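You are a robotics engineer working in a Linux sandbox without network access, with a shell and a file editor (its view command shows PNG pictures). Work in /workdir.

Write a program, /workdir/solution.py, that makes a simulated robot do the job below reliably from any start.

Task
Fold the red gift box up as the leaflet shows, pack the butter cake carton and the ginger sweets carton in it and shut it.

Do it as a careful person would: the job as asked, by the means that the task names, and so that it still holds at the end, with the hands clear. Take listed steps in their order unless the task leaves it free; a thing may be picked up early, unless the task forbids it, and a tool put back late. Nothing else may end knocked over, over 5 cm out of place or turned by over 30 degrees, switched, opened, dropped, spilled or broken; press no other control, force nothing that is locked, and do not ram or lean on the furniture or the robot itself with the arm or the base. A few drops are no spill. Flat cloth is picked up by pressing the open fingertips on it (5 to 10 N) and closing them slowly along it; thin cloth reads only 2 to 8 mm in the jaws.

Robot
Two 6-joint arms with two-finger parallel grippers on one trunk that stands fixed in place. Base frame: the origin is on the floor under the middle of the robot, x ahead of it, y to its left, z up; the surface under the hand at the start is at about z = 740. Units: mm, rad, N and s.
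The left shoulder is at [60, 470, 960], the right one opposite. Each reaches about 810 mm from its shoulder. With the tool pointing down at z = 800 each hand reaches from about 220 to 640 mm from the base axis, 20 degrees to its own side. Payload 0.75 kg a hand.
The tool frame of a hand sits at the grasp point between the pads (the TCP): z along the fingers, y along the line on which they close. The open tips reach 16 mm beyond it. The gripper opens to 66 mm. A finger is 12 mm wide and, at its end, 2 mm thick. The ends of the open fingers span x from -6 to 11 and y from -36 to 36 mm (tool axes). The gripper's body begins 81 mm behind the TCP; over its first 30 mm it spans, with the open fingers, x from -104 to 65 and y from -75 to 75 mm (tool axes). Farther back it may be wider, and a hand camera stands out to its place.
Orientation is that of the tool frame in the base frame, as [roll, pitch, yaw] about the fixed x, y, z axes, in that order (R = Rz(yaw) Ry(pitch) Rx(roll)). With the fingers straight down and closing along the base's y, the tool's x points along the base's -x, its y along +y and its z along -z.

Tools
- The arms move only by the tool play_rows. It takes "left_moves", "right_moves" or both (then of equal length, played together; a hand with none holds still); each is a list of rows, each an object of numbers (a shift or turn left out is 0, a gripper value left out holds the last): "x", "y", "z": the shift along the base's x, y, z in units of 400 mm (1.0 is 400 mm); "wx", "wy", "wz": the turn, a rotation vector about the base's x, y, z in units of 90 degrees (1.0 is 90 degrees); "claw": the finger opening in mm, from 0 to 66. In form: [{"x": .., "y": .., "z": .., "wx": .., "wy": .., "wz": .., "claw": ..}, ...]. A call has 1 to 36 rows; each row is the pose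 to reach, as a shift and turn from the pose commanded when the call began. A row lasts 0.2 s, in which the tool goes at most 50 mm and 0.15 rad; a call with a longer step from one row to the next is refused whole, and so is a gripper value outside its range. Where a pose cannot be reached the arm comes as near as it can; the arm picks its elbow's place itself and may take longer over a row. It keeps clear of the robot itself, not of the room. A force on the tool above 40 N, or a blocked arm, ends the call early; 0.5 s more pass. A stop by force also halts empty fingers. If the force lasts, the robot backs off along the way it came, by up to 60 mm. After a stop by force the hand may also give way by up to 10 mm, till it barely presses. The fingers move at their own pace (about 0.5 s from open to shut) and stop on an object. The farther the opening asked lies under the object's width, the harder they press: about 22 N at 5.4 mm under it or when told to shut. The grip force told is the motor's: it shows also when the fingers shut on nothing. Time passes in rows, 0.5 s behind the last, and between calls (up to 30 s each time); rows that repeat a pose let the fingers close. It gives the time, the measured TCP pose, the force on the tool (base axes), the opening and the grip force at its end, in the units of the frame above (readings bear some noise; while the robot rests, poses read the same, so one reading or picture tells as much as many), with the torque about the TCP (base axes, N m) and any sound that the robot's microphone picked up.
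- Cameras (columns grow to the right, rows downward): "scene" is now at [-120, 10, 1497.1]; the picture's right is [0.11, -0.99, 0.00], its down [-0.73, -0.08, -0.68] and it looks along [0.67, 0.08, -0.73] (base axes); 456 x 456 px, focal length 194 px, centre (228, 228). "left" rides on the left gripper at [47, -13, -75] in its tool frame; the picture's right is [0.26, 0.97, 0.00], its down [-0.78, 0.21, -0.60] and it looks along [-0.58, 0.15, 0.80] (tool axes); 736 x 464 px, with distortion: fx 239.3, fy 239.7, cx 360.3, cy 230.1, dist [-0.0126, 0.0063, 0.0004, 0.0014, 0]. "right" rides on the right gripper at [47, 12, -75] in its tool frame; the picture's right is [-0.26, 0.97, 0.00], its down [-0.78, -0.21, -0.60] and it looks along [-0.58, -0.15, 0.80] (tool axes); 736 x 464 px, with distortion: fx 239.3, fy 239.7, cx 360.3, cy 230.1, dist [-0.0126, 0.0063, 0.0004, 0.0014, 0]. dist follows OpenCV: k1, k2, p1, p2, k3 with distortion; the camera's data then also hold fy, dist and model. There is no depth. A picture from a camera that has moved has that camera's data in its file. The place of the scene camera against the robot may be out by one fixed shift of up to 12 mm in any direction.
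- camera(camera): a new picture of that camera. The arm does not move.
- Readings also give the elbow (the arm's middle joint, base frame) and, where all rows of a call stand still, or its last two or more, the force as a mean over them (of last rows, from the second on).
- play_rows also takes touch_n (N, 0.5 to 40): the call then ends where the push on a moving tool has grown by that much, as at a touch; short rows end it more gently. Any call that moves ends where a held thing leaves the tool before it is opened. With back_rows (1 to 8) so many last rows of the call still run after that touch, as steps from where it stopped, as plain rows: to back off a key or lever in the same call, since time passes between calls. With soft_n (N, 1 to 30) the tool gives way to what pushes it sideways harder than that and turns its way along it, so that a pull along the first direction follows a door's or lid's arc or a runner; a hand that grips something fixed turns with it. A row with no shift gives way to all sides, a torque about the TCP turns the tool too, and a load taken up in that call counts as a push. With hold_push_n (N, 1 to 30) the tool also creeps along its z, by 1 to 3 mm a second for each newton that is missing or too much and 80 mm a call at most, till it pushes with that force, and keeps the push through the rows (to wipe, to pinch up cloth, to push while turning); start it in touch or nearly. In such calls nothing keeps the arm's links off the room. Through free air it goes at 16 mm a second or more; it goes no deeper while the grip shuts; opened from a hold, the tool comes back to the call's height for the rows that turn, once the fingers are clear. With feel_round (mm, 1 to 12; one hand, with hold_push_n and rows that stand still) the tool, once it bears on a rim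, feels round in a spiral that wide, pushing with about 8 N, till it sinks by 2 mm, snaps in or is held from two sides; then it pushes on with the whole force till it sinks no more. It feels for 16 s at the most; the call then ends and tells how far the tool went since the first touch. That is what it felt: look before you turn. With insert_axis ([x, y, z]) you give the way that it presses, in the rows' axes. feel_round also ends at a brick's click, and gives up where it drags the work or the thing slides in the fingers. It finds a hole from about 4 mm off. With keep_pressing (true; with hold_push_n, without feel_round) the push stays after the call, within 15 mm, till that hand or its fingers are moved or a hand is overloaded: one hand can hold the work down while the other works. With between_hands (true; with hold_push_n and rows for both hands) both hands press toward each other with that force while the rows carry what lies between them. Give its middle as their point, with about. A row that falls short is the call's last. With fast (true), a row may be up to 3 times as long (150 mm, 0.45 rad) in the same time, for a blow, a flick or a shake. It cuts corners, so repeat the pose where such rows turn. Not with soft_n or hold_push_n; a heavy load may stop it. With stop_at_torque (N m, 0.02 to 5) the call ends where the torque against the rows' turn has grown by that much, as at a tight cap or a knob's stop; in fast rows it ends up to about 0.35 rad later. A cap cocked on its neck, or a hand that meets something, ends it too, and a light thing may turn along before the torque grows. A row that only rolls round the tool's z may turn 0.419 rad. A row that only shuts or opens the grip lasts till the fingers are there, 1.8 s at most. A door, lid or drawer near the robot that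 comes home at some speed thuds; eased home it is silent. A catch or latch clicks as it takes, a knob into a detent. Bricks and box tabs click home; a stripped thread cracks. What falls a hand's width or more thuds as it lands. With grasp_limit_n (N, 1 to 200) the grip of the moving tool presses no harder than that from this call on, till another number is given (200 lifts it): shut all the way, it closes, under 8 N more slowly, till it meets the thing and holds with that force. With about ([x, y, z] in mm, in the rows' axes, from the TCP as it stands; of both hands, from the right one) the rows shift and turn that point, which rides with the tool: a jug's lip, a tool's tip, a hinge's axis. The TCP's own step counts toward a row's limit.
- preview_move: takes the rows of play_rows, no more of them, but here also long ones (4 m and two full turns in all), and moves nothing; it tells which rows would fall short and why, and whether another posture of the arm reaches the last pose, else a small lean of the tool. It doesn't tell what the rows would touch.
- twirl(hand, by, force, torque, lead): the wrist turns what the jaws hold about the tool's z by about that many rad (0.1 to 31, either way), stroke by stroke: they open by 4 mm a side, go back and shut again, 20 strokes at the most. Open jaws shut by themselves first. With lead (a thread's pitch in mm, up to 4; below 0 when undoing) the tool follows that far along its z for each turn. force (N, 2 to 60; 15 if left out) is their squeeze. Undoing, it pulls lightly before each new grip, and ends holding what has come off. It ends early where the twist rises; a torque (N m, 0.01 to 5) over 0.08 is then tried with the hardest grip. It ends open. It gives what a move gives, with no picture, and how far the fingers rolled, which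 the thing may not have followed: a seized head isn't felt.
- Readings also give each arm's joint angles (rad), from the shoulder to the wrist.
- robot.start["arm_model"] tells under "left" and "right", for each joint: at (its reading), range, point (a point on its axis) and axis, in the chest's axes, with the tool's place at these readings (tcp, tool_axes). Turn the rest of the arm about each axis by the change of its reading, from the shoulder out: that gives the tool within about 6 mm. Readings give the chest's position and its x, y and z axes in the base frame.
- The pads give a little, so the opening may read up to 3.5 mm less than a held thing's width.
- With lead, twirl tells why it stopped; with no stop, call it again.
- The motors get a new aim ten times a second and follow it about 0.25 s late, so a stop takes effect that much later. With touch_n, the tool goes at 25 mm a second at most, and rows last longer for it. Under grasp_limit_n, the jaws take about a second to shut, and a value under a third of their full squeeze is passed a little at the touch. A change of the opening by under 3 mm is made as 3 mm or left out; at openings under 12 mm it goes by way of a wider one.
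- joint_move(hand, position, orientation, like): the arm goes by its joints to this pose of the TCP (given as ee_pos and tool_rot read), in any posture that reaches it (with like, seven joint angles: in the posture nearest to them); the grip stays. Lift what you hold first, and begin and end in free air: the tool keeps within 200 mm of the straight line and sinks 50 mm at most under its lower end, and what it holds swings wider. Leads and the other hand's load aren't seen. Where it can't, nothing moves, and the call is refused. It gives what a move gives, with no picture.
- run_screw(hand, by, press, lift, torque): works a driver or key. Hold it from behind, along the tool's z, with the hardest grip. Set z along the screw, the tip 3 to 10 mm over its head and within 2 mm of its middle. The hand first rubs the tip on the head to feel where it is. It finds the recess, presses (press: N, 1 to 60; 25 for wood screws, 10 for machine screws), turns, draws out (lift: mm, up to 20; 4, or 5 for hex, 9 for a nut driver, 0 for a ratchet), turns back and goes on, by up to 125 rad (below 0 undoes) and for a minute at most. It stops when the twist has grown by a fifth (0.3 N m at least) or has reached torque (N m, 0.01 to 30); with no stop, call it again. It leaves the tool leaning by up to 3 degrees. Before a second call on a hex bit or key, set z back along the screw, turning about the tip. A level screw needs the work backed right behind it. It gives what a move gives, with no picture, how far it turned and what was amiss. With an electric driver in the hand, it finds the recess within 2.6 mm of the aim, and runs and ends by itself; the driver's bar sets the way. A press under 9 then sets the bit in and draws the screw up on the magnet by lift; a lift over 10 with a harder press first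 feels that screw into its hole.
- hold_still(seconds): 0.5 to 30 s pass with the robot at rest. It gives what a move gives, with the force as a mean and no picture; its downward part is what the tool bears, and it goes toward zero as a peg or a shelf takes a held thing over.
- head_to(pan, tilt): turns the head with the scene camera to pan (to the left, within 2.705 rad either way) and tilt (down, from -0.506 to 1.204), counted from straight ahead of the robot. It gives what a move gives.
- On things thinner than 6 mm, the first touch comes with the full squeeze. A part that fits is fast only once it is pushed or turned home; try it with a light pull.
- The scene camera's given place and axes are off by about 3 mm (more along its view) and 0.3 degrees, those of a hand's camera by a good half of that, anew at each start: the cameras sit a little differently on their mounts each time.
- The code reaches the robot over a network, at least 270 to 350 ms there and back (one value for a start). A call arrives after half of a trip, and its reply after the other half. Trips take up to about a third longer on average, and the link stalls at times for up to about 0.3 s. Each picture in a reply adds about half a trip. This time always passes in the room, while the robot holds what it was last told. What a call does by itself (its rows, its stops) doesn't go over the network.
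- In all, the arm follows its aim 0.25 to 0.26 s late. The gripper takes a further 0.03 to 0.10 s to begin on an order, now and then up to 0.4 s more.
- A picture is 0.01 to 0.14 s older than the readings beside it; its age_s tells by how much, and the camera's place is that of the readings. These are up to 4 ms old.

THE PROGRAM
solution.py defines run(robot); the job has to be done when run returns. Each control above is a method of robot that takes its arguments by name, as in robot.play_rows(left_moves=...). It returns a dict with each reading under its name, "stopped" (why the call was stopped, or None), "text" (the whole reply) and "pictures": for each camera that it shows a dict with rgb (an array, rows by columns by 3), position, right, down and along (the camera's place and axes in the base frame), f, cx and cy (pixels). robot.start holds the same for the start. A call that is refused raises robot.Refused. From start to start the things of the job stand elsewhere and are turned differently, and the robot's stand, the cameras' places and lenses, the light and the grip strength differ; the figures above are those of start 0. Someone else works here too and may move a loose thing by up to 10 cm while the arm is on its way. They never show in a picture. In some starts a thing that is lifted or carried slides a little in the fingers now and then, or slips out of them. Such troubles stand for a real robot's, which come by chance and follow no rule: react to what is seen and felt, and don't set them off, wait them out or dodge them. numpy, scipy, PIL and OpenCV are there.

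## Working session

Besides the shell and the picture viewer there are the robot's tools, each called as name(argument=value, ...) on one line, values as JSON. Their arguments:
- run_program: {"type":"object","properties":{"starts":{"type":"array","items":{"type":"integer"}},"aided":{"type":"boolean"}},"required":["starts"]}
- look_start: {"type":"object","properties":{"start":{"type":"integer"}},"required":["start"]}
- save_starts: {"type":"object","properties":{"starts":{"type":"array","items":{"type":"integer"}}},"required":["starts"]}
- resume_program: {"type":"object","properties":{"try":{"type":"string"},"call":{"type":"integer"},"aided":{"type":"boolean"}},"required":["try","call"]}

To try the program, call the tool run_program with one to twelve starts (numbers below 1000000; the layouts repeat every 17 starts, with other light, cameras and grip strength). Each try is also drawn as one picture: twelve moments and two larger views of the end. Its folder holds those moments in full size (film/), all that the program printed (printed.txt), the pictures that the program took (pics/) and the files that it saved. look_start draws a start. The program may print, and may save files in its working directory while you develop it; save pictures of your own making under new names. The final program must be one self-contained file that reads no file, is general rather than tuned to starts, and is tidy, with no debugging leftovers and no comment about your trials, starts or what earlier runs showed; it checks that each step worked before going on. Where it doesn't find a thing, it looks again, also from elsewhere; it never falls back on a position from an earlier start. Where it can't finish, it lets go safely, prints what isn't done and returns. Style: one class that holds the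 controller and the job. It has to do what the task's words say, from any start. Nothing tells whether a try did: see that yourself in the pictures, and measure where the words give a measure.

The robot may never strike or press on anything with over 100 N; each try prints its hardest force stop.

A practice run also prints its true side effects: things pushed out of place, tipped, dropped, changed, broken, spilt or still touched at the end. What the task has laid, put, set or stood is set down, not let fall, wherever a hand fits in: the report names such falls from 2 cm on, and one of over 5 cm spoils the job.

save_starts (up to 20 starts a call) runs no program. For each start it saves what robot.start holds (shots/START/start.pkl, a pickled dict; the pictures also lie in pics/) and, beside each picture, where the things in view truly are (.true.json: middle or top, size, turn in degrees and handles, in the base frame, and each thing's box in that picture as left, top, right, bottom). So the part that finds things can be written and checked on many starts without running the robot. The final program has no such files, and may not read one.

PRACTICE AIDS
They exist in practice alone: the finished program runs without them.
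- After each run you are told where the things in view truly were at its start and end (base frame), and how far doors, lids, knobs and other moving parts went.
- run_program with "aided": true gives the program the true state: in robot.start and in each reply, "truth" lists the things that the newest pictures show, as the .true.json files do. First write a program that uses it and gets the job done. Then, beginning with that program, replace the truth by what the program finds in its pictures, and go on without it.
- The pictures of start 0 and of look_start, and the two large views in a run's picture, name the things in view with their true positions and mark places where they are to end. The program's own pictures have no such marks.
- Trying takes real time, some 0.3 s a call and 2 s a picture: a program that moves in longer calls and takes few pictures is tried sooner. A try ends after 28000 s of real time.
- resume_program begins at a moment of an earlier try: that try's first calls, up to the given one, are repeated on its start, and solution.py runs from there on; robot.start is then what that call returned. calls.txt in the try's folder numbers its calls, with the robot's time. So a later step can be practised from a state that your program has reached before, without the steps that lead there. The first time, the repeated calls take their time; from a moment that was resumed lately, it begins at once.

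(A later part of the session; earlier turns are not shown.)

View /tmp/all.png

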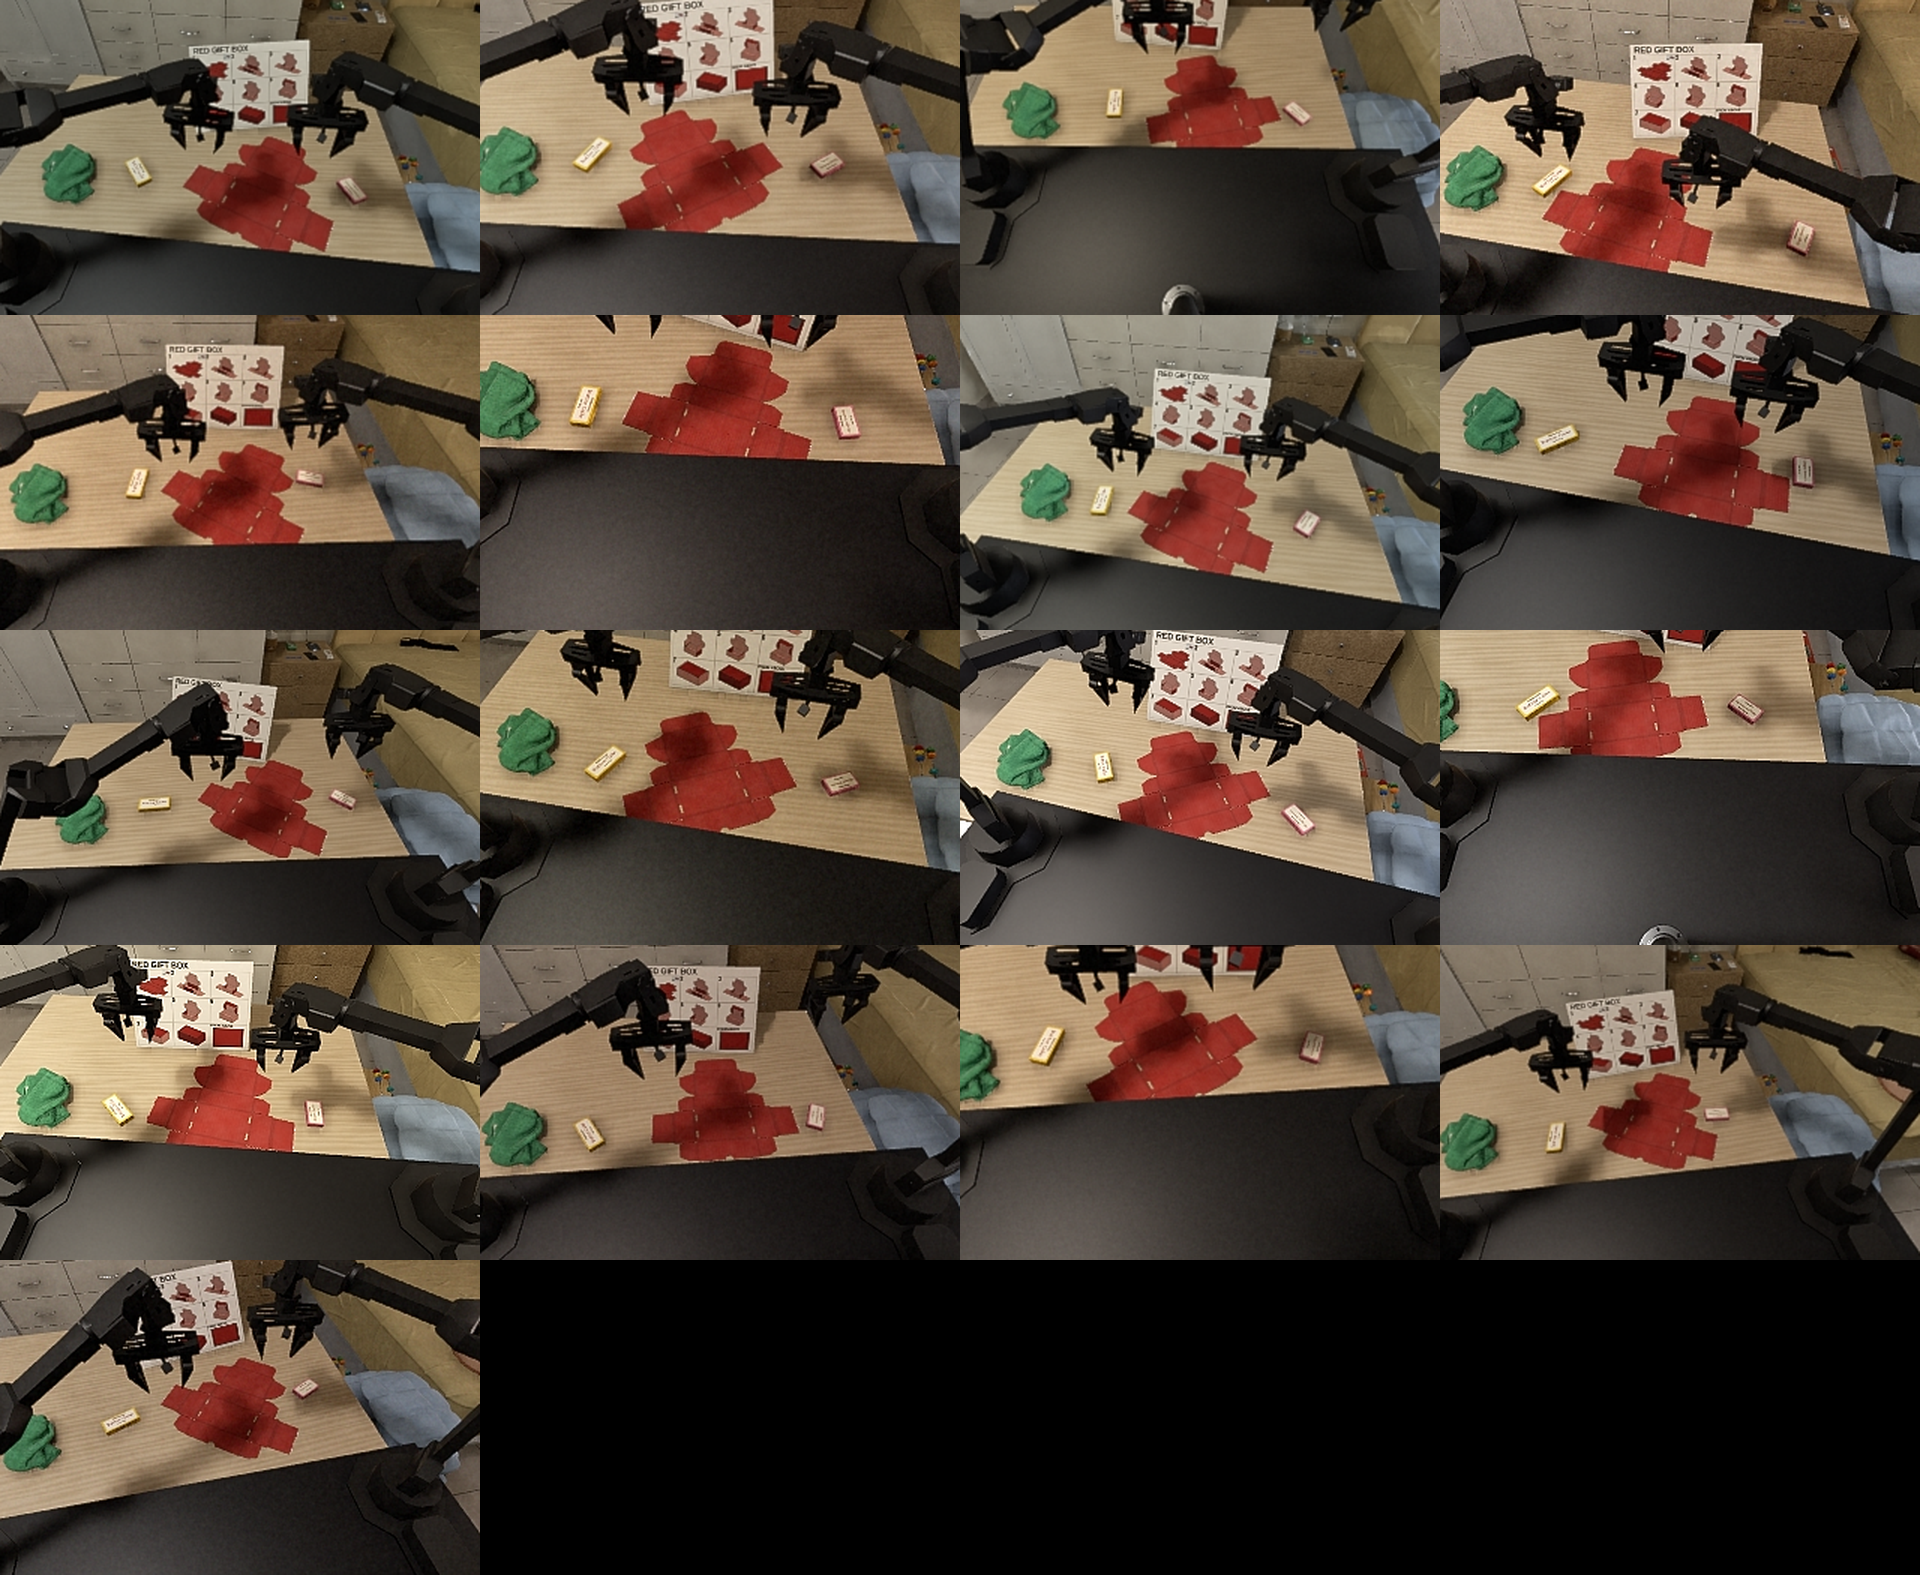

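```bash
cd /workdir; cat > /tmp/geo.py <<'E'
import json, numpy as np, collections
acc=collections.defaultdict(lambda: collections.defaultdict(list))
for s in range(17):
    b=None
    for cam in ('scene','left','right'):
        d=json.load(open(f'shots/{s}/pics/000_{cam}.true.json'))
        for t in d['things']:
            if t['name']=='red gift box': b=t
        a=np.radians(b['yaw']); R=np.array([[np.cos(a),-np.sin(a),0],[np.sin(a),np.cos(a),0],[0,0,1]]); c=np.array(b['centre']); c[2]=740
        for t in d['things']:
            if 'moves' in t:
                n=t['name']
                acc[n]['centre'].append(R.T@(np.array(t['centre'])-c))
                acc[n]['pivot'].append(R.T@(np.array(t['pivot'])-c))
                acc[n]['axis'].append(R.T@(np.array(t['axis'])))
                acc[n]['so'].append(t['shut_open'])
                acc[n]['now'].append([t['now']])
                for h in t.get('handles',[]): acc[n]['h'].append(R.T@(np.array(h)-c))
            elif s==0 or t['name'] not in ('red gift box','butter cake carton','ginger sweets carton','red gift box inside'): print(s,cam,t)
for n in sorted(acc):
    print(n,len(acc[n]['centre']),{k:np.round(np.mean(v,0),1).tolist() for k,v in acc[n].items()})
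E
python3 /tmp/geo.py
```

```text
0 scene {'name': 'red gift box', 'centre': [357.0, -31.0, 741.0], 'size': [186.0, 113.0, 3.0], 'yaw': -112.0, 'tilt': 0, 'foot_top_z': [740.0, 743.0], 'box': [226, 249, 274, 285]}
0 scene {'name': 'butter cake carton', 'centre': [430.0, 350.0, 750.0], 'size': [110.0, 48.0, 20.0], 'yaw': -140.0, 'tilt': 0, 'foot_top_z': [740.0, 760.0], 'box': [163, 234, 182, 256]}
0 scene {'name': 'red gift box inside', 'top': [361.0, -33.0, 743.0], 'size': [142.0, 86.0], 'yaw': -112.0}
0 scene {'name': 'ginger sweets carton', 'centre': [431.0, -326.0, 749.0], 'size': [85.0, 48.0, 18.0], 'yaw': 28.0, 'tilt': 0, 'foot_top_z': [740.0, 758.0], 'box': [304, 248, 325, 267]}
0 left {'name': 'red gift box', 'centre': [357.0, -31.0, 741.0], 'size': [186.0, 113.0, 3.0], 'yaw': -112.0, 'tilt': 0, 'foot_top_z': [740.0, 743.0], 'box': [127, -4, 321, 160]}
0 left {'name': 'butter cake carton', 'centre': [430.0, 350.0, 750.0], 'size': [110.0, 48.0, 20.0], 'yaw': -140.0, 'tilt': 0, 'foot_top_z': [740.0, 760.0], 'box': [462, 155, 510, 220]}
0 left {'name': 'red gift box inside', 'top': [361.0, -33.0, 743.0], 'size': [142.0, 86.0], 'yaw': -112.0}
0 left {'name': 'ginger sweets carton', 'centre': [431.0, -326.0, 749.0], 'size': [85.0, 48.0, 18.0], 'yaw': 28.0, 'tilt': 0, 'foot_top_z': [740.0, 758.0], 'box': [-18, 92, 20, 135]}
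0 right {'name': 'red gift box', 'centre': [357.0, -31.0, 741.0], 'size': [186.0, 113.0, 3.0], 'yaw': -112.0, 'tilt': 0, 'foot_top_z': [740.0, 743.0], 'box': [372, 50, 528, 159]}
0 right {'name': 'butter cake carton', 'centre': [430.0, 350.0, 750.0], 'size': [110.0, 48.0, 20.0], 'yaw': -140.0, 'tilt': 0, 'foot_top_z': [740.0, 760.0], 'box': [704, 47, 746, 131]}
0 right {'name': 'red gift box inside', 'top': [361.0, -33.0, 743.0], 'size': [142.0, 86.0], 'yaw': -112.0}
0 right {'name': 'ginger sweets carton', 'centre': [431.0, -326.0, 749.0], 'size': [85.0, 48.0, 18.0], 'yaw': 28.0, 'tilt': 0, 'foot_top_z': [740.0, 758.0], 'box': [243, 177, 302, 220]}
red gift box back wall 39 {'centre': [-0.2, 88.3, 1.0], 'pivot': [-0.2, 56.6, 1.0], 'axis': [1.0, 0.0, 0.0], 'so': [90.0, 0.0], 'now': [0.0]}
red gift box front wall 42 {'centre': [0.2, -87.9, 1.0], 'pivot': [0.1, -56.5, 1.0], 'axis': [-1.0, -0.0, 0.0], 'so': [90.0, 0.0], 'now': [0.0]}
red gift box left back ear 42 {'centre': [-115.0, 86.6, 1.0], 'pivot': [-90.0, 88.6, 1.0], 'axis': [-0.0, 1.0, 0.0], 'so': [90.0, 0.0], 'now': [0.0], 'h': [-134.5, 82.5, 1.0]}
red gift box left front ear 42 {'centre': [-114.9, -86.8, 1.0], 'pivot': [-89.7, -88.9, 1.0], 'axis': [-0.0, 1.0, 0.0], 'so': [90.0, 0.0], 'now': [0.0], 'h': [-134.2, -82.9, 1.0]}
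red gift box left inner wall 45 {'centre': [-194.0, -0.3, 1.0], 'pivot': [-163.0, -0.2, 1.0], 'axis': [-0.0, 1.0, 0.0], 'so': [90.0, 0.0], 'now': [0.0], 'h': [-217.4, -0.3, 1.0]}
red gift box left lid wing 15 {'centre': [-105.4, 174.8, 1.0], 'pivot': [-82.5, 172.8, 1.0], 'axis': [-0.0, 1.0, 0.0], 'so': [90.0, 0.0], 'now': [0.0], 'h': [-128.2, 186.2, 1.0]}
red gift box left outer wall 51 {'centre': [-124.9, -0.1, 1.0], 'pivot': [-93.3, -0.1, 1.0], 'axis': [-0.0, 1.0, 0.0], 'so': [90.0, 0.0], 'now': [0.0]}
red gift box left wall top 51 {'centre': [-159.9, -0.1, 1.0], 'pivot': [-156.3, -0.2, 1.0], 'axis': [-0.0, 1.0, 0.0], 'so': [90.0, 0.0], 'now': [0.0]}
red gift box lid 21 {'centre': [-0.2, 174.6, 1.0], 'pivot': [0.1, 119.6, 1.0], 'axis': [1.0, 0.0, 0.0], 'so': [90.0, 0.0], 'now': [0.0]}
red gift box right back ear 51 {'centre': [114.8, 86.9, 1.0], 'pivot': [89.9, 89.0, 1.0], 'axis': [0.0, -1.0, 0.0], 'so': [90.0, 0.0], 'now': [0.0], 'h': [134.3, 82.9, 1.0]}
red gift box right front ear 36 {'centre': [115.0, -86.5, 1.0], 'pivot': [89.9, -88.7, 1.0], 'axis': [0.0, -1.0, 0.0], 'so': [90.0, 0.0], 'now': [0.0], 'h': [134.5, -82.6, 1.0]}
red gift box right inner wall 48 {'centre': [194.1, 0.2, 1.0], 'pivot': [163.2, 0.4, 1.0], 'axis': [0.0, -1.0, 0.0], 'so': [90.0, 0.0], 'now': [0.0], 'h': [217.5, 0.4, 1.0]}
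red gift box right lid wing 30 {'centre': [105.3, 174.8, 1.0], 'pivot': [81.9, 172.8, 1.0], 'axis': [-0.0, -1.0, 0.0], 'so': [90.0, 0.0], 'now': [0.0], 'h': [128.0, 186.1, 1.0]}
red gift box right outer wall 48 {'centre': [125.1, 0.1, 1.0], 'pivot': [93.4, 0.1, 1.0], 'axis': [0.0, -1.0, 0.0], 'so': [90.0, 0.0], 'now': [0.0]}
red gift box right wall top 48 {'centre': [159.9, 0.1, 1.0], 'pivot': [156.4, 0.2, 1.0], 'axis': [0.0, -1.0, 0.0], 'so': [90.0, 0.0], 'now': [0.0]}
red gift box tuck flap 3 {'centre': [-2.5, 257.1, 1.0], 'pivot': [-1.8, 229.0, 1.0], 'axis': [1.0, 0.0, 0.0], 'so': [90.0, 0.0], 'now': [0.0], 'h': [-1.8, 276.8, 1.0]}
```

```bash
cd /workdir; python3 -c "
import pickle,numpy as np
for s in range(17):
    d=pickle.load(open(f'shots/{s}/start.pkl','rb'))
    p=d['pictures']
    print(s,d['left_ee_pos'],d['right_ee_pos'],d['chest position'],d['head pan, tilt'],p['scene']['position'],p['scene']['f'],p['scene']['rgb'].shape,p['left']['f'],p['left']['rgb'].shape,p['left']['dist'], d['arm_model']['left']['point'][1], 'dist' in p['scene'])
"
```

```text
0 [334.9, 115.0, 999.7] [324.9, -141.0, 1031.8] [-0.1, -0.1, 960.0] [0.113, 0.824] [-120.    10.  1497.1] 194.3 (456, 456, 3) 239.3 (464, 736, 3) [-0.0126  0.0063  0.0004  0.0014  0.    ] [60.0, 470.0, 0.0] False
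1 [328.3, 134.0, 1049.1] [324.7, -141.2, 1008.5] [0.1, 0.1, 960.0] [0.047, 0.895] [-123.9    3.8 1491. ] 217.9 (456, 456, 3) 239.3 (464, 736, 3) [-0.0126  0.0063  0.0004  0.0014  0.    ] [60.0, 470.0, 0.0] False
2 [350.0, 56.0, 1025.6] [434.7, -371.8, 1026.5] [-0.1, 0.1, 960.2] [0.012, 1.112] [-1.3930e+02  9.0000e-01  1.4747e+03] 170.0 (456, 456, 3) 239.3 (464, 736, 3) [-0.0126  0.0063  0.0004  0.0014  0.    ] [60.0, 470.0, 0.0] False
3 [322.1, 323.4, 1001.8] [288.6, 5.0, 944.2] [-0.1, -0.2, 960.1] [0.173, 0.784] [-118.5   15.6 1500.7] 217.6 (456, 456, 3) 239.3 (464, 736, 3) [-0.0126  0.0063  0.0004  0.0014  0.    ] [60.0, 470.0, 0.0] False
4 [338.0, 106.3, 981.1] [358.8, -214.0, 999.1] [-0.1, 0.1, 959.8] [-0.017, 0.859] [-1.2150e+02 -1.4000e+00  1.4941e+03] 187.2 (456, 456, 3) 239.3 (464, 736, 3) [-0.0126  0.0063  0.0004  0.0014  0.    ] [60.0, 470.0, 0.0] False
5 [326.6, 137.7, 1024.4] [326.9, -135.9, 1011.2] [0.0, 0.1, 959.9] [0.044, 1.126] [-140.6    2.9 1473.7] 234.3 (456, 456, 3) 239.3 (464, 736, 3) [-0.0126  0.0063  0.0004  0.0014  0.    ] [60.0, 470.0, 0.0] False
6 [348.4, 231.3, 973.1] [399.6, -121.4, 965.7] [0.1, 0.2, 960.1] [0.169, 0.791] [-118.8   15.1 1500.1] 186.5 (456, 456, 3) 239.3 (464, 736, 3) [-0.0126  0.0063  0.0004  0.0014  0.    ] [60.0, 470.0, 0.0] False
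7 [324.3, 142.9, 1016.6] [340.0, -99.3, 978.7] [0.1, 0.2, 960.0] [0.206, 0.977] [-130.8   15.9 1484.4] 222.3 (456, 456, 3) 239.3 (464, 736, 3) [-0.0126  0.0063  0.0004  0.0014  0.    ] [60.0, 470.0, 0.0] False
8 [289.7, 18.4, 1059.1] [355.4, -332.2, 1056.7] [-0.1, 0.1, 960.2] [-0.035, 0.822] [-119.3   -3.  1497.4] 171.7 (456, 456, 3) 239.3 (464, 736, 3) [-0.0126  0.0063  0.0004  0.0014  0.    ] [60.0, 470.0, 0.0] False
9 [387.0, 310.8, 996.8] [342.6, -88.6, 1004.2] [0.0, -0.0, 960.0] [0.182, 0.969] [-129.9   14.2 1485.1] 221.6 (456, 456, 3) 239.3 (464, 736, 3) [-0.0126  0.0063  0.0004  0.0014  0.    ] [60.0, 470.0, 0.0] False
10 [361.2, 283.5, 1047.6] [351.3, -39.4, 968.5] [0.2, 0.2, 960.0] [0.255, 0.925] [-128.2   20.5 1488.6] 197.9 (456, 456, 3) 239.3 (464, 736, 3) [-0.0126  0.0063  0.0004  0.0014  0.    ] [60.0, 470.0, 0.0] False
11 [406.2, 285.1, 1068.1] [289.3, -21.7, 1062.7] [0.1, 0.0, 960.0] [0.037, 1.157] [-143.2    2.5 1471.6] 214.1 (456, 456, 3) 239.3 (464, 736, 3) [-0.0126  0.0063  0.0004  0.0014  0.    ] [60.0, 470.0, 0.0] False
12 [382.8, 257.0, 1007.7] [337.6, -104.8, 973.5] [0.0, 0.0, 960.1] [0.072, 0.932] [-126.3    5.7 1488. ] 184.3 (456, 456, 3) 239.3 (464, 736, 3) [-0.0126  0.0063  0.0004  0.0014  0.    ] [60.0, 470.0, 0.0] False
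13 [285.3, 53.6, 1064.3] [423.4, -365.9, 1064.0] [0.0, 0.1, 959.9] [-0.075, 0.89] [-123.6   -6.1 1491.5] 188.7 (456, 456, 3) 239.3 (464, 736, 3) [-0.0126  0.0063  0.0004  0.0014  0.    ] [60.0, 470.0, 0.0] False
14 [333.6, 119.3, 981.3] [264.8, -119.4, 1073.8] [-0.0, 0.0, 960.0] [-0.072, 1.098] [-138.4   -4.8 1475.6] 226.0 (456, 456, 3) 239.3 (464, 736, 3) [-0.0126  0.0063  0.0004  0.0014  0.    ] [60.0, 470.0, 0.0] False
15 [380.1, 174.0, 991.0] [367.5, -199.7, 1034.3] [0.0, -0.0, 959.9] [-0.119, 0.836] [-120.7  -10.3 1496. ] 171.1 (456, 456, 3) 239.3 (464, 736, 3) [-0.0126  0.0063  0.0004  0.0014  0.    ] [60.0, 470.0, 0.0] False
16 [290.5, 13.7, 1068.2] [344.5, -237.7, 1071.5] [0.1, -0.2, 960.0] [-0.19, 0.892] [-125.   -15.7 1491.3] 192.6 (456, 456, 3) 239.3 (464, 736, 3) [-0.0126  0.0063  0.0004  0.0014  0.    ] [60.0, 470.0, 0.0] False
```

```bash
cd /workdir; pip list 2>/dev/null | head -60; which gcc g++ cc; mkdir -p dev; cat > dev/lib0.py <<'E'
import numpy as np, pickle, json, time
from scipy.spatial.transform import Rotation as Rot, Slerp
DOWN = Rot.from_euler('xyz',[np.pi,0,np.pi])
def rz(a): return Rot.from_euler('z',a,degrees=True)
def ry(a): return Rot.from_euler('y',a,degrees=True)
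def rx(a): return Rot.from_euler('x',a,degrees=True)
class Dev:
    def __init__(s, robot):
        s.robot=robot; s.last=robot.start
        s.cmd={h:[np.array(s.last[h+'_ee_pos'],float),Rot.from_euler('xyz',s.last[h+'_tool_rot'])] for h in('left','right')}
        s.n=0
    def move(s, left=None, right=None, step=40, **kw):
        goals={h:g for h,g in(('left',left),('right',right)) if g is not None}
        n=1
        for h,g in goals.items():
            p,R=s.cmd[h]
            n=max(n,int(np.ceil(np.linalg.norm(np.array(g[0])-p)/step)),int(np.ceil((g[1]*R.inv()).magnitude()/0.14)))
        args={}
        for h,g in goals.items():
            p,R=s.cmd[h]; d=np.array(g[0])-p; w=(g[1]*R.inv()).as_rotvec()
            rows=[]
            for i in range(1,n+1):
                f=i/n
                r=dict(zip(('x','y','z','wx','wy','wz'),map(float,np.r_[d*f/400,w*f/(np.pi/2)])))
                if len(g)>2: r['claw']=g[2]
                rows.append(r)
            args[h+'_moves']=rows
            s.cmd[h]=[np.array(g[0],float),g[1]]
        s.last=s.robot.play_rows(**args,**kw)
        for h in goals:
            R=Rot.from_euler('xyz',s.last[h+'_tool_rot'])
            print(h,'cmd',s.cmd[h][0].round(1),'err',(np.array(s.last[h+'_ee_pos'])-s.cmd[h][0]).round(1),np.degrees((R*s.cmd[h][1].inv()).as_rotvec()).round(1),'F',s.last[h+'_contact_force'],'w',s.last[h+'_gripper_width'],s.last['stopped'],list(s.last['pictures']))
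        return s.last
    def pic(s,cam,tag=''):
        r=s.robot.camera(camera=cam); s.n+=1
        pickle.dump(r,open(f'p{s.n:02d}_{cam}{tag}.pkl','wb'))
        return r
E
cat > dev/e1.py <<'E'
def run(robot):
    d=Dev(robot)
    r=d.move(left=([470,10,930],rz(-10)*ry(-35)*DOWN,66),right=([330,-350,1000],DOWN))
    print(r['text']); print(r.keys())
    r=d.pic('left'); print(r['text']); print(r.keys())
    for y in (110,-80):
        for z in (950,850):
            d.move(left=([620,y,z],rz(-20)*ry(-35)*DOWN,66)); d.pic('left')
    d.move(left=([300,0,950],ry(20)*DOWN,66)); d.pic('left')
    d.move(left=([300,0,950],ry(20)*DOWN,0)); d.pic('left')
    d.move(left=([330,350,1000],DOWN,0))
    r=d.pic('scene'); print(r['text'])
    print(json.dumps(r.get('truth')))
E
cat dev/lib0.py dev/e1.py > solution.py
```

```text
which: no gcc in (/usr/local/sbin:/usr/local/bin:/usr/sbin:/usr/bin:/sbin:/bin)
which: no g++ in (/usr/local/sbin:/usr/local/bin:/usr/sbin:/usr/bin:/sbin:/bin)
which: no cc in (/usr/local/sbin:/usr/local/bin:/usr/sbin:/usr/bin:/sbin:/bin)
```

run_program(starts=[0], aided=true)

```text
start 0: the program ran to its end; ended at 20 s after 16 calls; force stops 0; side effects: none; picture: runs/003_start0/film.png
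truly, at the start (base frame, mm): red gift box middle [357.0, -31.0, 741.0], turned -112.0 degrees; butter cake carton middle [430.0, 350.0, 750.0], turned -140.0 degrees; red gift box inside top [361.0, -33.0, 743.0], turned -112.0 degrees; ginger sweets carton middle [431.0, -326.0, 749.0], turned 28.0 degrees; red gift box left front ear middle [319.0, 108.0, 741.0], turned to -0.0 degrees (shut 90.0, open 0.0); red gift box left outer wall middle [403.0, 85.0, 741.0], turned to -0.0 degrees (shut 90.0, open 0.0); red gift box left wall top middle [416.0, 118.0, 741.0], turned to 0.0 degrees (shut 90.0, open 0.0); red gift box left inner wall middle [428.0, 149.0, 741.0], turned to 0.0 degrees (shut 90.0, open 0.0); red gift box front wall middle [275.0, 1.0, 741.0], turned to 0.0 degrees (shut 90.0, open 0.0); red gift box right outer wall middle [311.0, -147.0, 741.0], turned to -0.0 degrees (shut 90.0, open 0.0); red gift box right wall top middle [298.0, -180.0, 741.0], turned to 0.0 degrees (shut 90.0, open 0.0); red gift box right back ear middle [395.0, -170.0, 741.0], turned to 0.0 degrees (shut 90.0, open 0.0); red gift box right inner wall middle [285.0, -212.0, 741.0], turned to 0.0 degrees (shut 90.0, open 0.0); red gift box left back ear middle [480.0, 44.0, 741.0], turned to 0.0 degrees (shut 90.0, open 0.0); red gift box right front ear middle [234.0, -106.0, 741.0], turned to -0.0 degrees (shut 90.0, open 0.0); red gift box back wall middle [439.0, -64.0, 741.0], turned to -0.0 degrees (shut 90.0, open 0.0)
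truly, at the end (base frame, mm): red gift box middle [355.0, -31.0, 742.0], turned -111.0 degrees; butter cake carton middle [430.0, 350.0, 750.0], turned -140.0 degrees; red gift box inside top [359.0, -33.0, 743.0], turned -111.0 degrees; ginger sweets carton middle [431.0, -326.0, 749.0], turned 28.0 degrees; green toddler t-shirt middle [400.0, 569.0, 762.0], its own corners (two of the hem, then the upper outer ends) [[445.0, 514.0, 756.0], [414.0, 516.0, 741.0], [428.0, 573.0, 741.0], [296.0, 516.0, 741.0]], the middle of its top edge [384.0, 604.0, 744.0], 23% lying open; red gift box right inner wall middle [285.0, -212.0, 742.0], turned to -0.0 degrees (shut 90.0, open 0.0); red gift box right wall top middle [297.0, -180.0, 742.0], turned to -0.0 degrees (shut 90.0, open 0.0); red gift box right back ear middle [394.0, -170.0, 742.0], turned to 0.0 degrees (shut 90.0, open 0.0); red gift box right outer wall middle [310.0, -148.0, 742.0], turned to 0.0 degrees (shut 90.0, open 0.0); red gift box right lid wing middle [480.0, -193.0, 742.0], turned to 0.0 degrees (shut 90.0, open 0.0); red gift box right front ear middle [233.0, -107.0, 742.0], turned to 0.0 degrees (shut 90.0, open 0.0); red gift box left inner wall middle [426.0, 149.0, 742.0], turned to 0.0 degrees (shut 90.0, open 0.0); red gift box back wall middle [437.0, -64.0, 742.0], turned to 0.0 degrees (shut 90.0, open 0.0); red gift box lid middle [518.0, -95.0, 742.0], turned to -0.0 degrees (shut 90.0, open 0.0); red gift box left wall top middle [413.0, 117.0, 742.0], turned to 0.0 degrees (shut 90.0, open 0.0); red gift box left front ear middle [316.0, 107.0, 742.0], turned to 0.0 degrees (shut 90.0, open 0.0)
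truly, parts that move: red gift box left front ear turns from 90 (shut) to 0 (open) degrees: -0 at the start, -0 to -0 on the way, 0 at the end; red gift box left outer wall turns from 90 (shut) to 0 (open) degrees: -0 at the start, -0 to -0 on the way, -0 at the end; red gift box left wall top turns from 90 (shut) to 0 (open) degrees: 0 at the start, 0 to 0 on the way, 0 at the end; red gift box left inner wall turns from 90 (shut) to 0 (open) degrees: 0 at the start, 0 to 0 on the way, 0 at the end; red gift box front wall turns from 90 (shut) to 0 (open) degrees: 0 at the start, 0 to 0 on the way, 0 at the end; red gift box right outer wall turns from 90 (shut) to 0 (open) degrees: -0 at the start, -0 to -0 on the way, 0 at the end; red gift box right wall top turns from 90 (shut) to 0 (open) degrees: 0 at the start, 0 to 0 on the way, -0 at the end; red gift box right back ear turns from 90 (shut) to 0 (open) degrees: 0 at the start, 0 to 0 on the way, 0 at the end
 753.0]], "top_z": 801.0, "own_corners": [[445.0, 514.0, 756.0], [414.0, 516.0, 741.0], [428.0, 573.0, 741.0], [296.0, 516.0, 741.0]], "lies_open": 0.23, "neck": [384.0, 604.0, 744.0]}, {"name": "red gift box right inner wall", "centre": [285.0, -212.0, 742.0], "handles": [[276.0, -234.0, 742.0]], "moves": "turns", "axis": [-0.93, 0.36, 0.0], "pivot": [296.0, -183.0, 742.0], "now": -0.0, "shut_open": [90.0, 0.0]}, {"name": "red gift box right wall top", "centre": [297.0, -180.0, 742.0], "moves": "turns", "axis": [-0.93, 0.36, 0.0], "pivot": [298.0, -177.0, 742.0], "now": -0.0, "shut_open": [90.0, 0.0]}, {"name": "red gift box right back ear", "centre": [394.0, -170.0, 742.0], "handles": [[383.0, -187.0, 742.0]], "moves": "turns", "axis": [-0.93, 0.36, 0.0], "pivot": [405.0, -147.0, 742.0], "now": 0.0, "shut_open":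 [90.0, 0.0]}, {"name": "red gift box right outer wall", "centre": [310.0, -148.0, 742.0], "moves": "turns", "axis": [-0.93, 0.36, 0.0], "pivot": [321.0, -118.0, 742.0], "now": 0.0, "shut_open": [90.0, 0.0]}, {"name": "red gift box right lid wing", "centre": [480.0, -193.0, 742.0], "handles": [[482.0, -218.0, 742.0]], "moves": "turns", "axis": [-0.93, 0.36, 0.0], "pivot": [486.0, -171.0, 742.0], "now": 0.0, "shut_open": [90.0, 0.0]}, {"name": "red gift box right front ear", "centre": [233.0, -107.0, 742.0], "handles": [[229.0, -127.0, 742.0]], "moves": "turns", "axis": [-0.93, 0.36, 0.0], "pivot": [240.0, -83.0, 742.0], "now": 0.0, "shut_open": [90.0, 0.0]}, {"name": "red gift box left inner wall", "centre": [426.0, 149.0, 742.0], "handles": [[434.0, 171.0, 742.0]], "moves": "turns", "axis": [0.93, -0.36, 0.0], "pivot": [415.0, 120.0, 742.0], "now": 0.0, "shut_open": [90.0, 0.0]}, {"name": "red gift box back wall", "centre": [437.0, -64.0, 742.0], "moves": "turns", "axis": [-0.36, -0.93, 0.0], "pivot": [408.0, -52.0, 742.0], "now": 0.0, "shut_open": [90.0, 0.0]}, {"name": "red gift box lid", "centre": [518.0, -95.0, 742.0], "moves": "turns", "axis": [-0.36, -0.93, 0.0], "pivot": [467.0, -75.0, 742.0], "now": -0.0, "shut_open": [90.0, 0.0]}, {"name": "red gift box left wall top", "centre": [413.0, 117.0, 742.0], "moves": "turns", "axis": [0.93, -0.36, 0.0], "pivot": [412.0, 114.0, 742.0], "now": 0.0, "shut_open": [90.0, 0.0]}, {"name": "red gift box left front ear", "centre": [316.0, 107.0, 742.0], "handles": [[327.0, 124.0, 742.0]], "moves": "turns", "axis": [0.93, -0.36, 0.0], "pivot": [305.0, 85.0, 742.0], "now": 0.0, "shut_open": [90.0, 0.0]}]
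```

```bash
cd /workdir; ls runs/003_start0 runs/003_start0/*/; cut -c1-400 runs/003_start0/printed.txt; cat runs/003_start0/calls.txt | cut -c1-200
```

```text
runs/003_start0:
calls.txt
film
film.png
p01_left.pkl
p02_left.pkl
p03_left.pkl
p04_left.pkl
p05_left.pkl
p06_left.pkl
p07_left.pkl
p08_scene.pkl
pics
printed.txt
solution.py

runs/003_start0/film/:
00_0s.png
01_0s.png
02_6s.png
03_6s.png
04_14s.png
05_14s.png
06_19s.png
07_19s.png
08_19s.png
09_19s.png
10_20s.png
11_20s.png

runs/003_start0/pics/:
000_left.json
000_left.png
000_right.json
000_right.png
000_scene.json
000_scene.png
002_left.json
002_left.png
004_left.json
004_left.png
007_left.json
007_left.png
009_left.json
009_left.png
011_left.json
011_left.png
014_left.json
014_left.png
016_left.json
016_left.png
019_scene.json
019_scene.png
left cmd [470.  10. 930.] err [-2.6  4.4 -1.3] [ 0.   0.5 -0.5] F [-8.4, 12.7, 0.2] w 66.0 None []
right cmd [ 330. -350. 1000.] err [-0.9  1.5  1.2] [-0.   0.7  0.1] F [9.7, 4.5, 2.8] w 66.0 None []
time: 2.0
left_ee_pos: [467.4, 14.4, 928.7]
left_tool_rot: [-3.14, 0.602, 2.96]
left_contact_force: [-8.4, 12.7, 0.2]
left_torque: [0.19, 0.23, 0.15]
left_gripper_width: 66.0
left_gripper_force: 0.1
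left_joint angles: [0.972, 0.67, 0.0, 1.117, -0.508, 0.969, 1.0]
left_elbow: [190.8, 277.2, 1158.0]
right_ee_pos: [329.1, -348.5, 1001.2]
right_tool_rot: [3.142, -0.013, -3.14]
right_contact_force: [9.7, 4.5, 2.8]
right_torque: [-0.19, 0.17, -0.01]
right_gripper_width: 66.0
right_gripper_force: 0.1
right_joint angles: [0.421, -0.182, 0.0, 1.97, 0.005, 1.363, 0.415]
right_elbow: [64.2, -467.9, 1265.8]
left joints allow a turn about the tool's z of: [4.014, -1.92]
right joints allow a turn about the tool's z of: [2.618, -3.316]
chest position: [-0.1, -0.1, 960.0]
chest axes: [[1.0, 0.0, 0.0], [0.0, 1.0, 0.0], [0.0, 0.0, 1.0]]
head pan, tilt: [0.113, 0.824]
dict_keys(['stopped', 'text', 'time', 'left_ee_pos', 'left_tool_rot', 'left_contact_force', 'left_torque', 'left_gripper_width', 'left_gripper_force', 'left_joint angles', 'left_elbow', 'right_ee_pos', 'right_tool_rot', 'right_contact_force', 'right_torque', 'right_gripper_width', 'right_gripper_force', 'right_joint angles', 'right_elbow', "left joints allow a turn about the tool's z of", "right j
taken
dict_keys(['stopped', 'text', 'taken', 'truth', 'pictures'])
left cmd [620. 110. 950.] err [-2.9  0.8 -0.8] [-0.1  0.3 -0.5] F [-15.5, 11.5, -3.0] w 66.0 None []
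left cmd [620. 110. 850.] err [-1.7  0.7  4.5] [-0.3  0.3 -0.7] F [1.3, -2.6, 4.6] w 66.0 None []
left cmd [620. -80. 950.] err [ -1.7 116.7 -62.2] [-0.1  0.3 -0.5] F [-4.8, 4.7, 1.3] w 66.0 None []
left cmd [620. -80. 850.] err [ -1.9 116.7 -56.8] [-0.2  0.3 -0.5] F [0.9, -1.0, 3.8] w 66.0 None []
left cmd [300.   0. 950.] err [ -1.1 116.7 -69.8] [ 0.6 -0.1  0.1] F [8.6, -10.0, -3.1] w 66.0 None []
left cmd [300.   0. 950.] err [ -3.6 117.7 -69.1] [0.9 0.4 0.1] F [9.2, -10.3, -2.9] w 0.0 None []
left cmd [ 330.  350. 1000.] err [ -0.5 113.8 -57.2] [-1.   1.  -0.1] F [9.4, -1.1, 0.3] w 0.0 None []
taken
[{"name": "red gift box", "centre": [355.0, -31.0, 742.0], "size": [186.0, 113.0, 3.0], "yaw": -111.0, "tilt": 0, "foot_top_z": [740.0, 743.0]}, {"name": "butter cake carton", "centre": [430.0, 350.0, 750.0], "size": [110.0, 48.0, 20.0], "yaw": -140.0, "tilt": 0, "foot_top_z": [740.0, 760.0]}, {"name": "red gift box inside", "top": [359.0, -33.0, 743.0], "size": [142.0, 86.0], "yaw": -111.0}, {"na
1 2.0 s play_rows
2 2.4 s camera
3 4.4 s play_rows
4 4.8 s camera
5 6.4 s play_rows
6 6.8 s camera
7 8.5 s play_rows
8 8.8 s camera
9 10.5 s play_rows
10 10.8 s camera
11 13.7 s play_rows
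12 14.1 s camera
13 15.8 s play_rows
14 16.2 s camera
15 19.0 s play_rows
16 19.3 s camera
```

View /workdir/runs/003_start0/film.png

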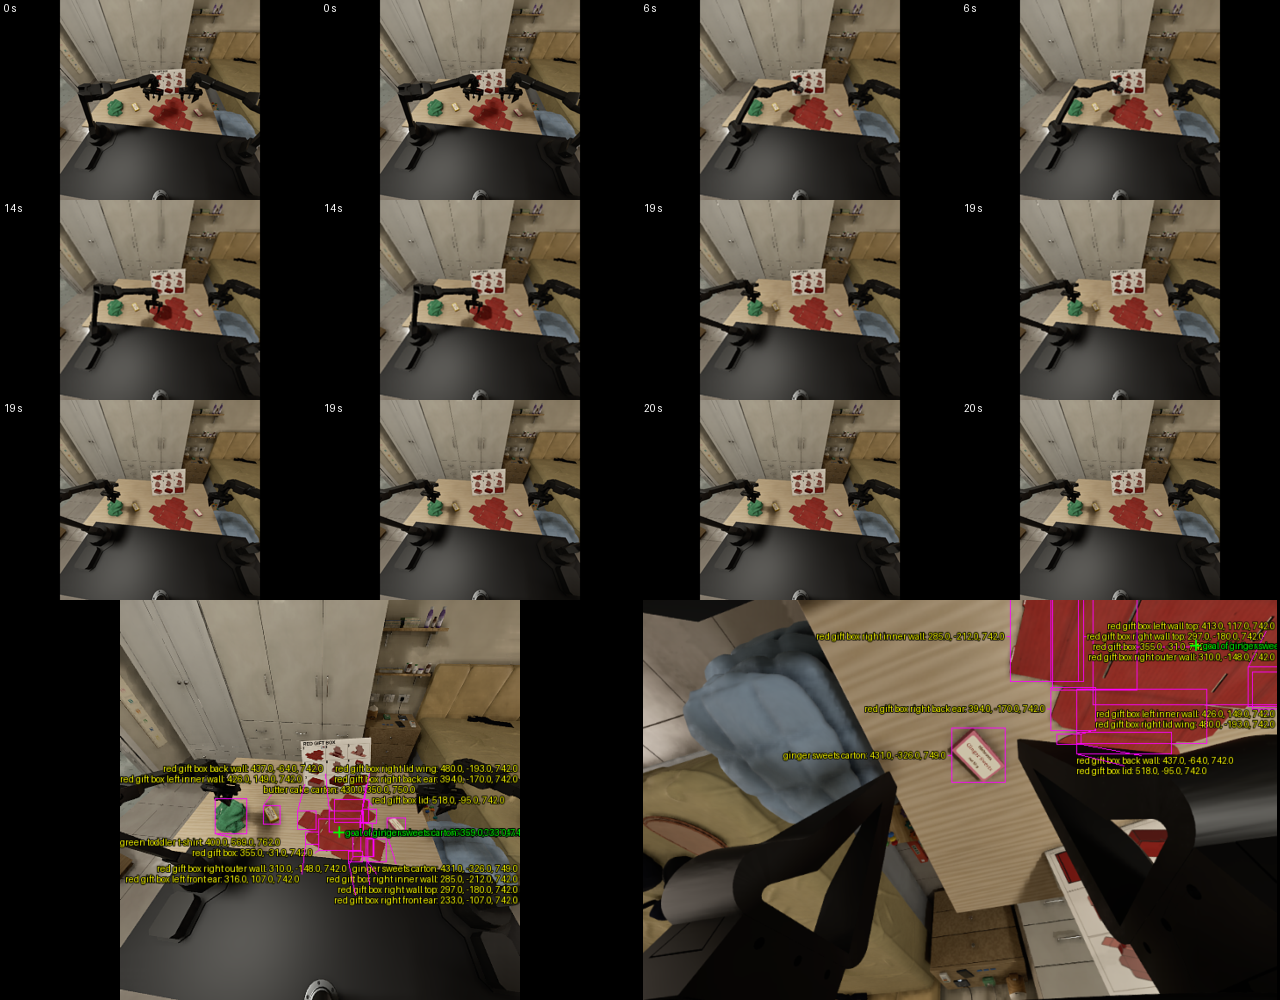

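```bash
cd /workdir; python3 -c "
from PIL import Image
fs=['002','004','007','009']
W=Image.new('RGB',(736*2,464*2))
for i,f in enumerate(fs): W.paste(Image.open(f'runs/003_start0/pics/{f}_left.png').rotate(180),((i%2)*736,(i//2)*464))
W.save('/tmp/a.png')
"
```

```text
(no output)
```

View /tmp/a.png

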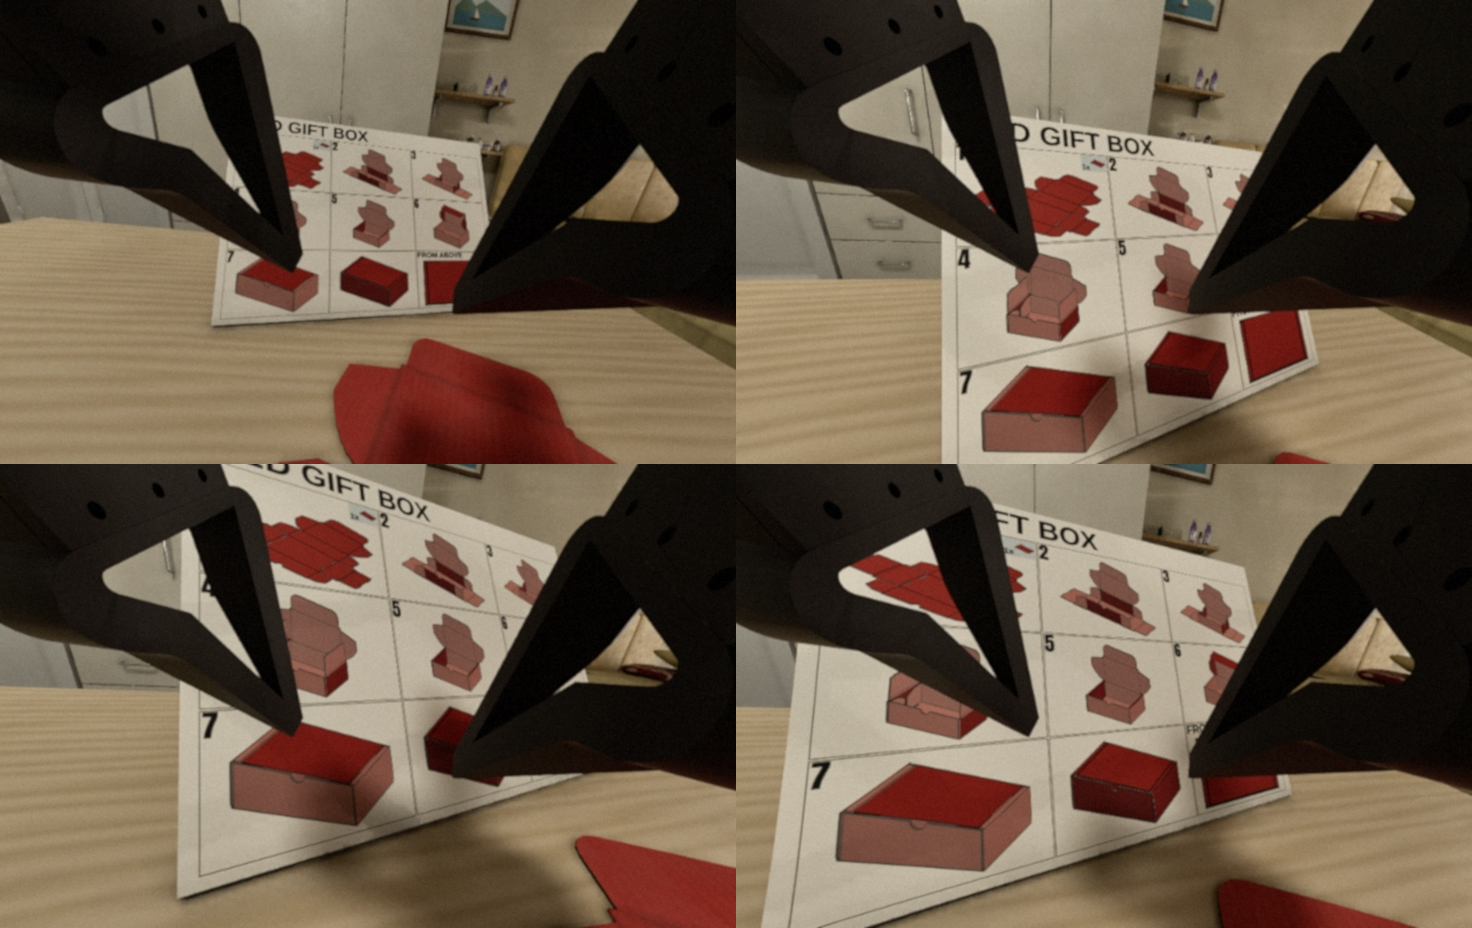

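```bash
cd /workdir; python3 -c "
from PIL import Image
a=Image.open('runs/003_start0/pics/002_left.png').rotate(180).crop((260,130,500,320)).resize((840,665),Image.BICUBIC)
b=Image.open('runs/003_start0/pics/004_left.png').rotate(180).crop((250,150,490,340)).resize((840,665),Image.BICUBIC)
W=Image.new('RGB',(1680,665)); W.paste(a,(0,0)); W.paste(b,(840,0)); W.save('/tmp/a.png')
W=Image.new('RGB',(736*2,464))
for i,f in enumerate(['014','016']): W.paste(Image.open(f'runs/003_start0/pics/{f}_left.png').point(lambda v:255*(v/255)**0.6),((i%2)*736,(i//2)*464))
W.save('/tmp/b.png')
"
```

```text
(no output)
```

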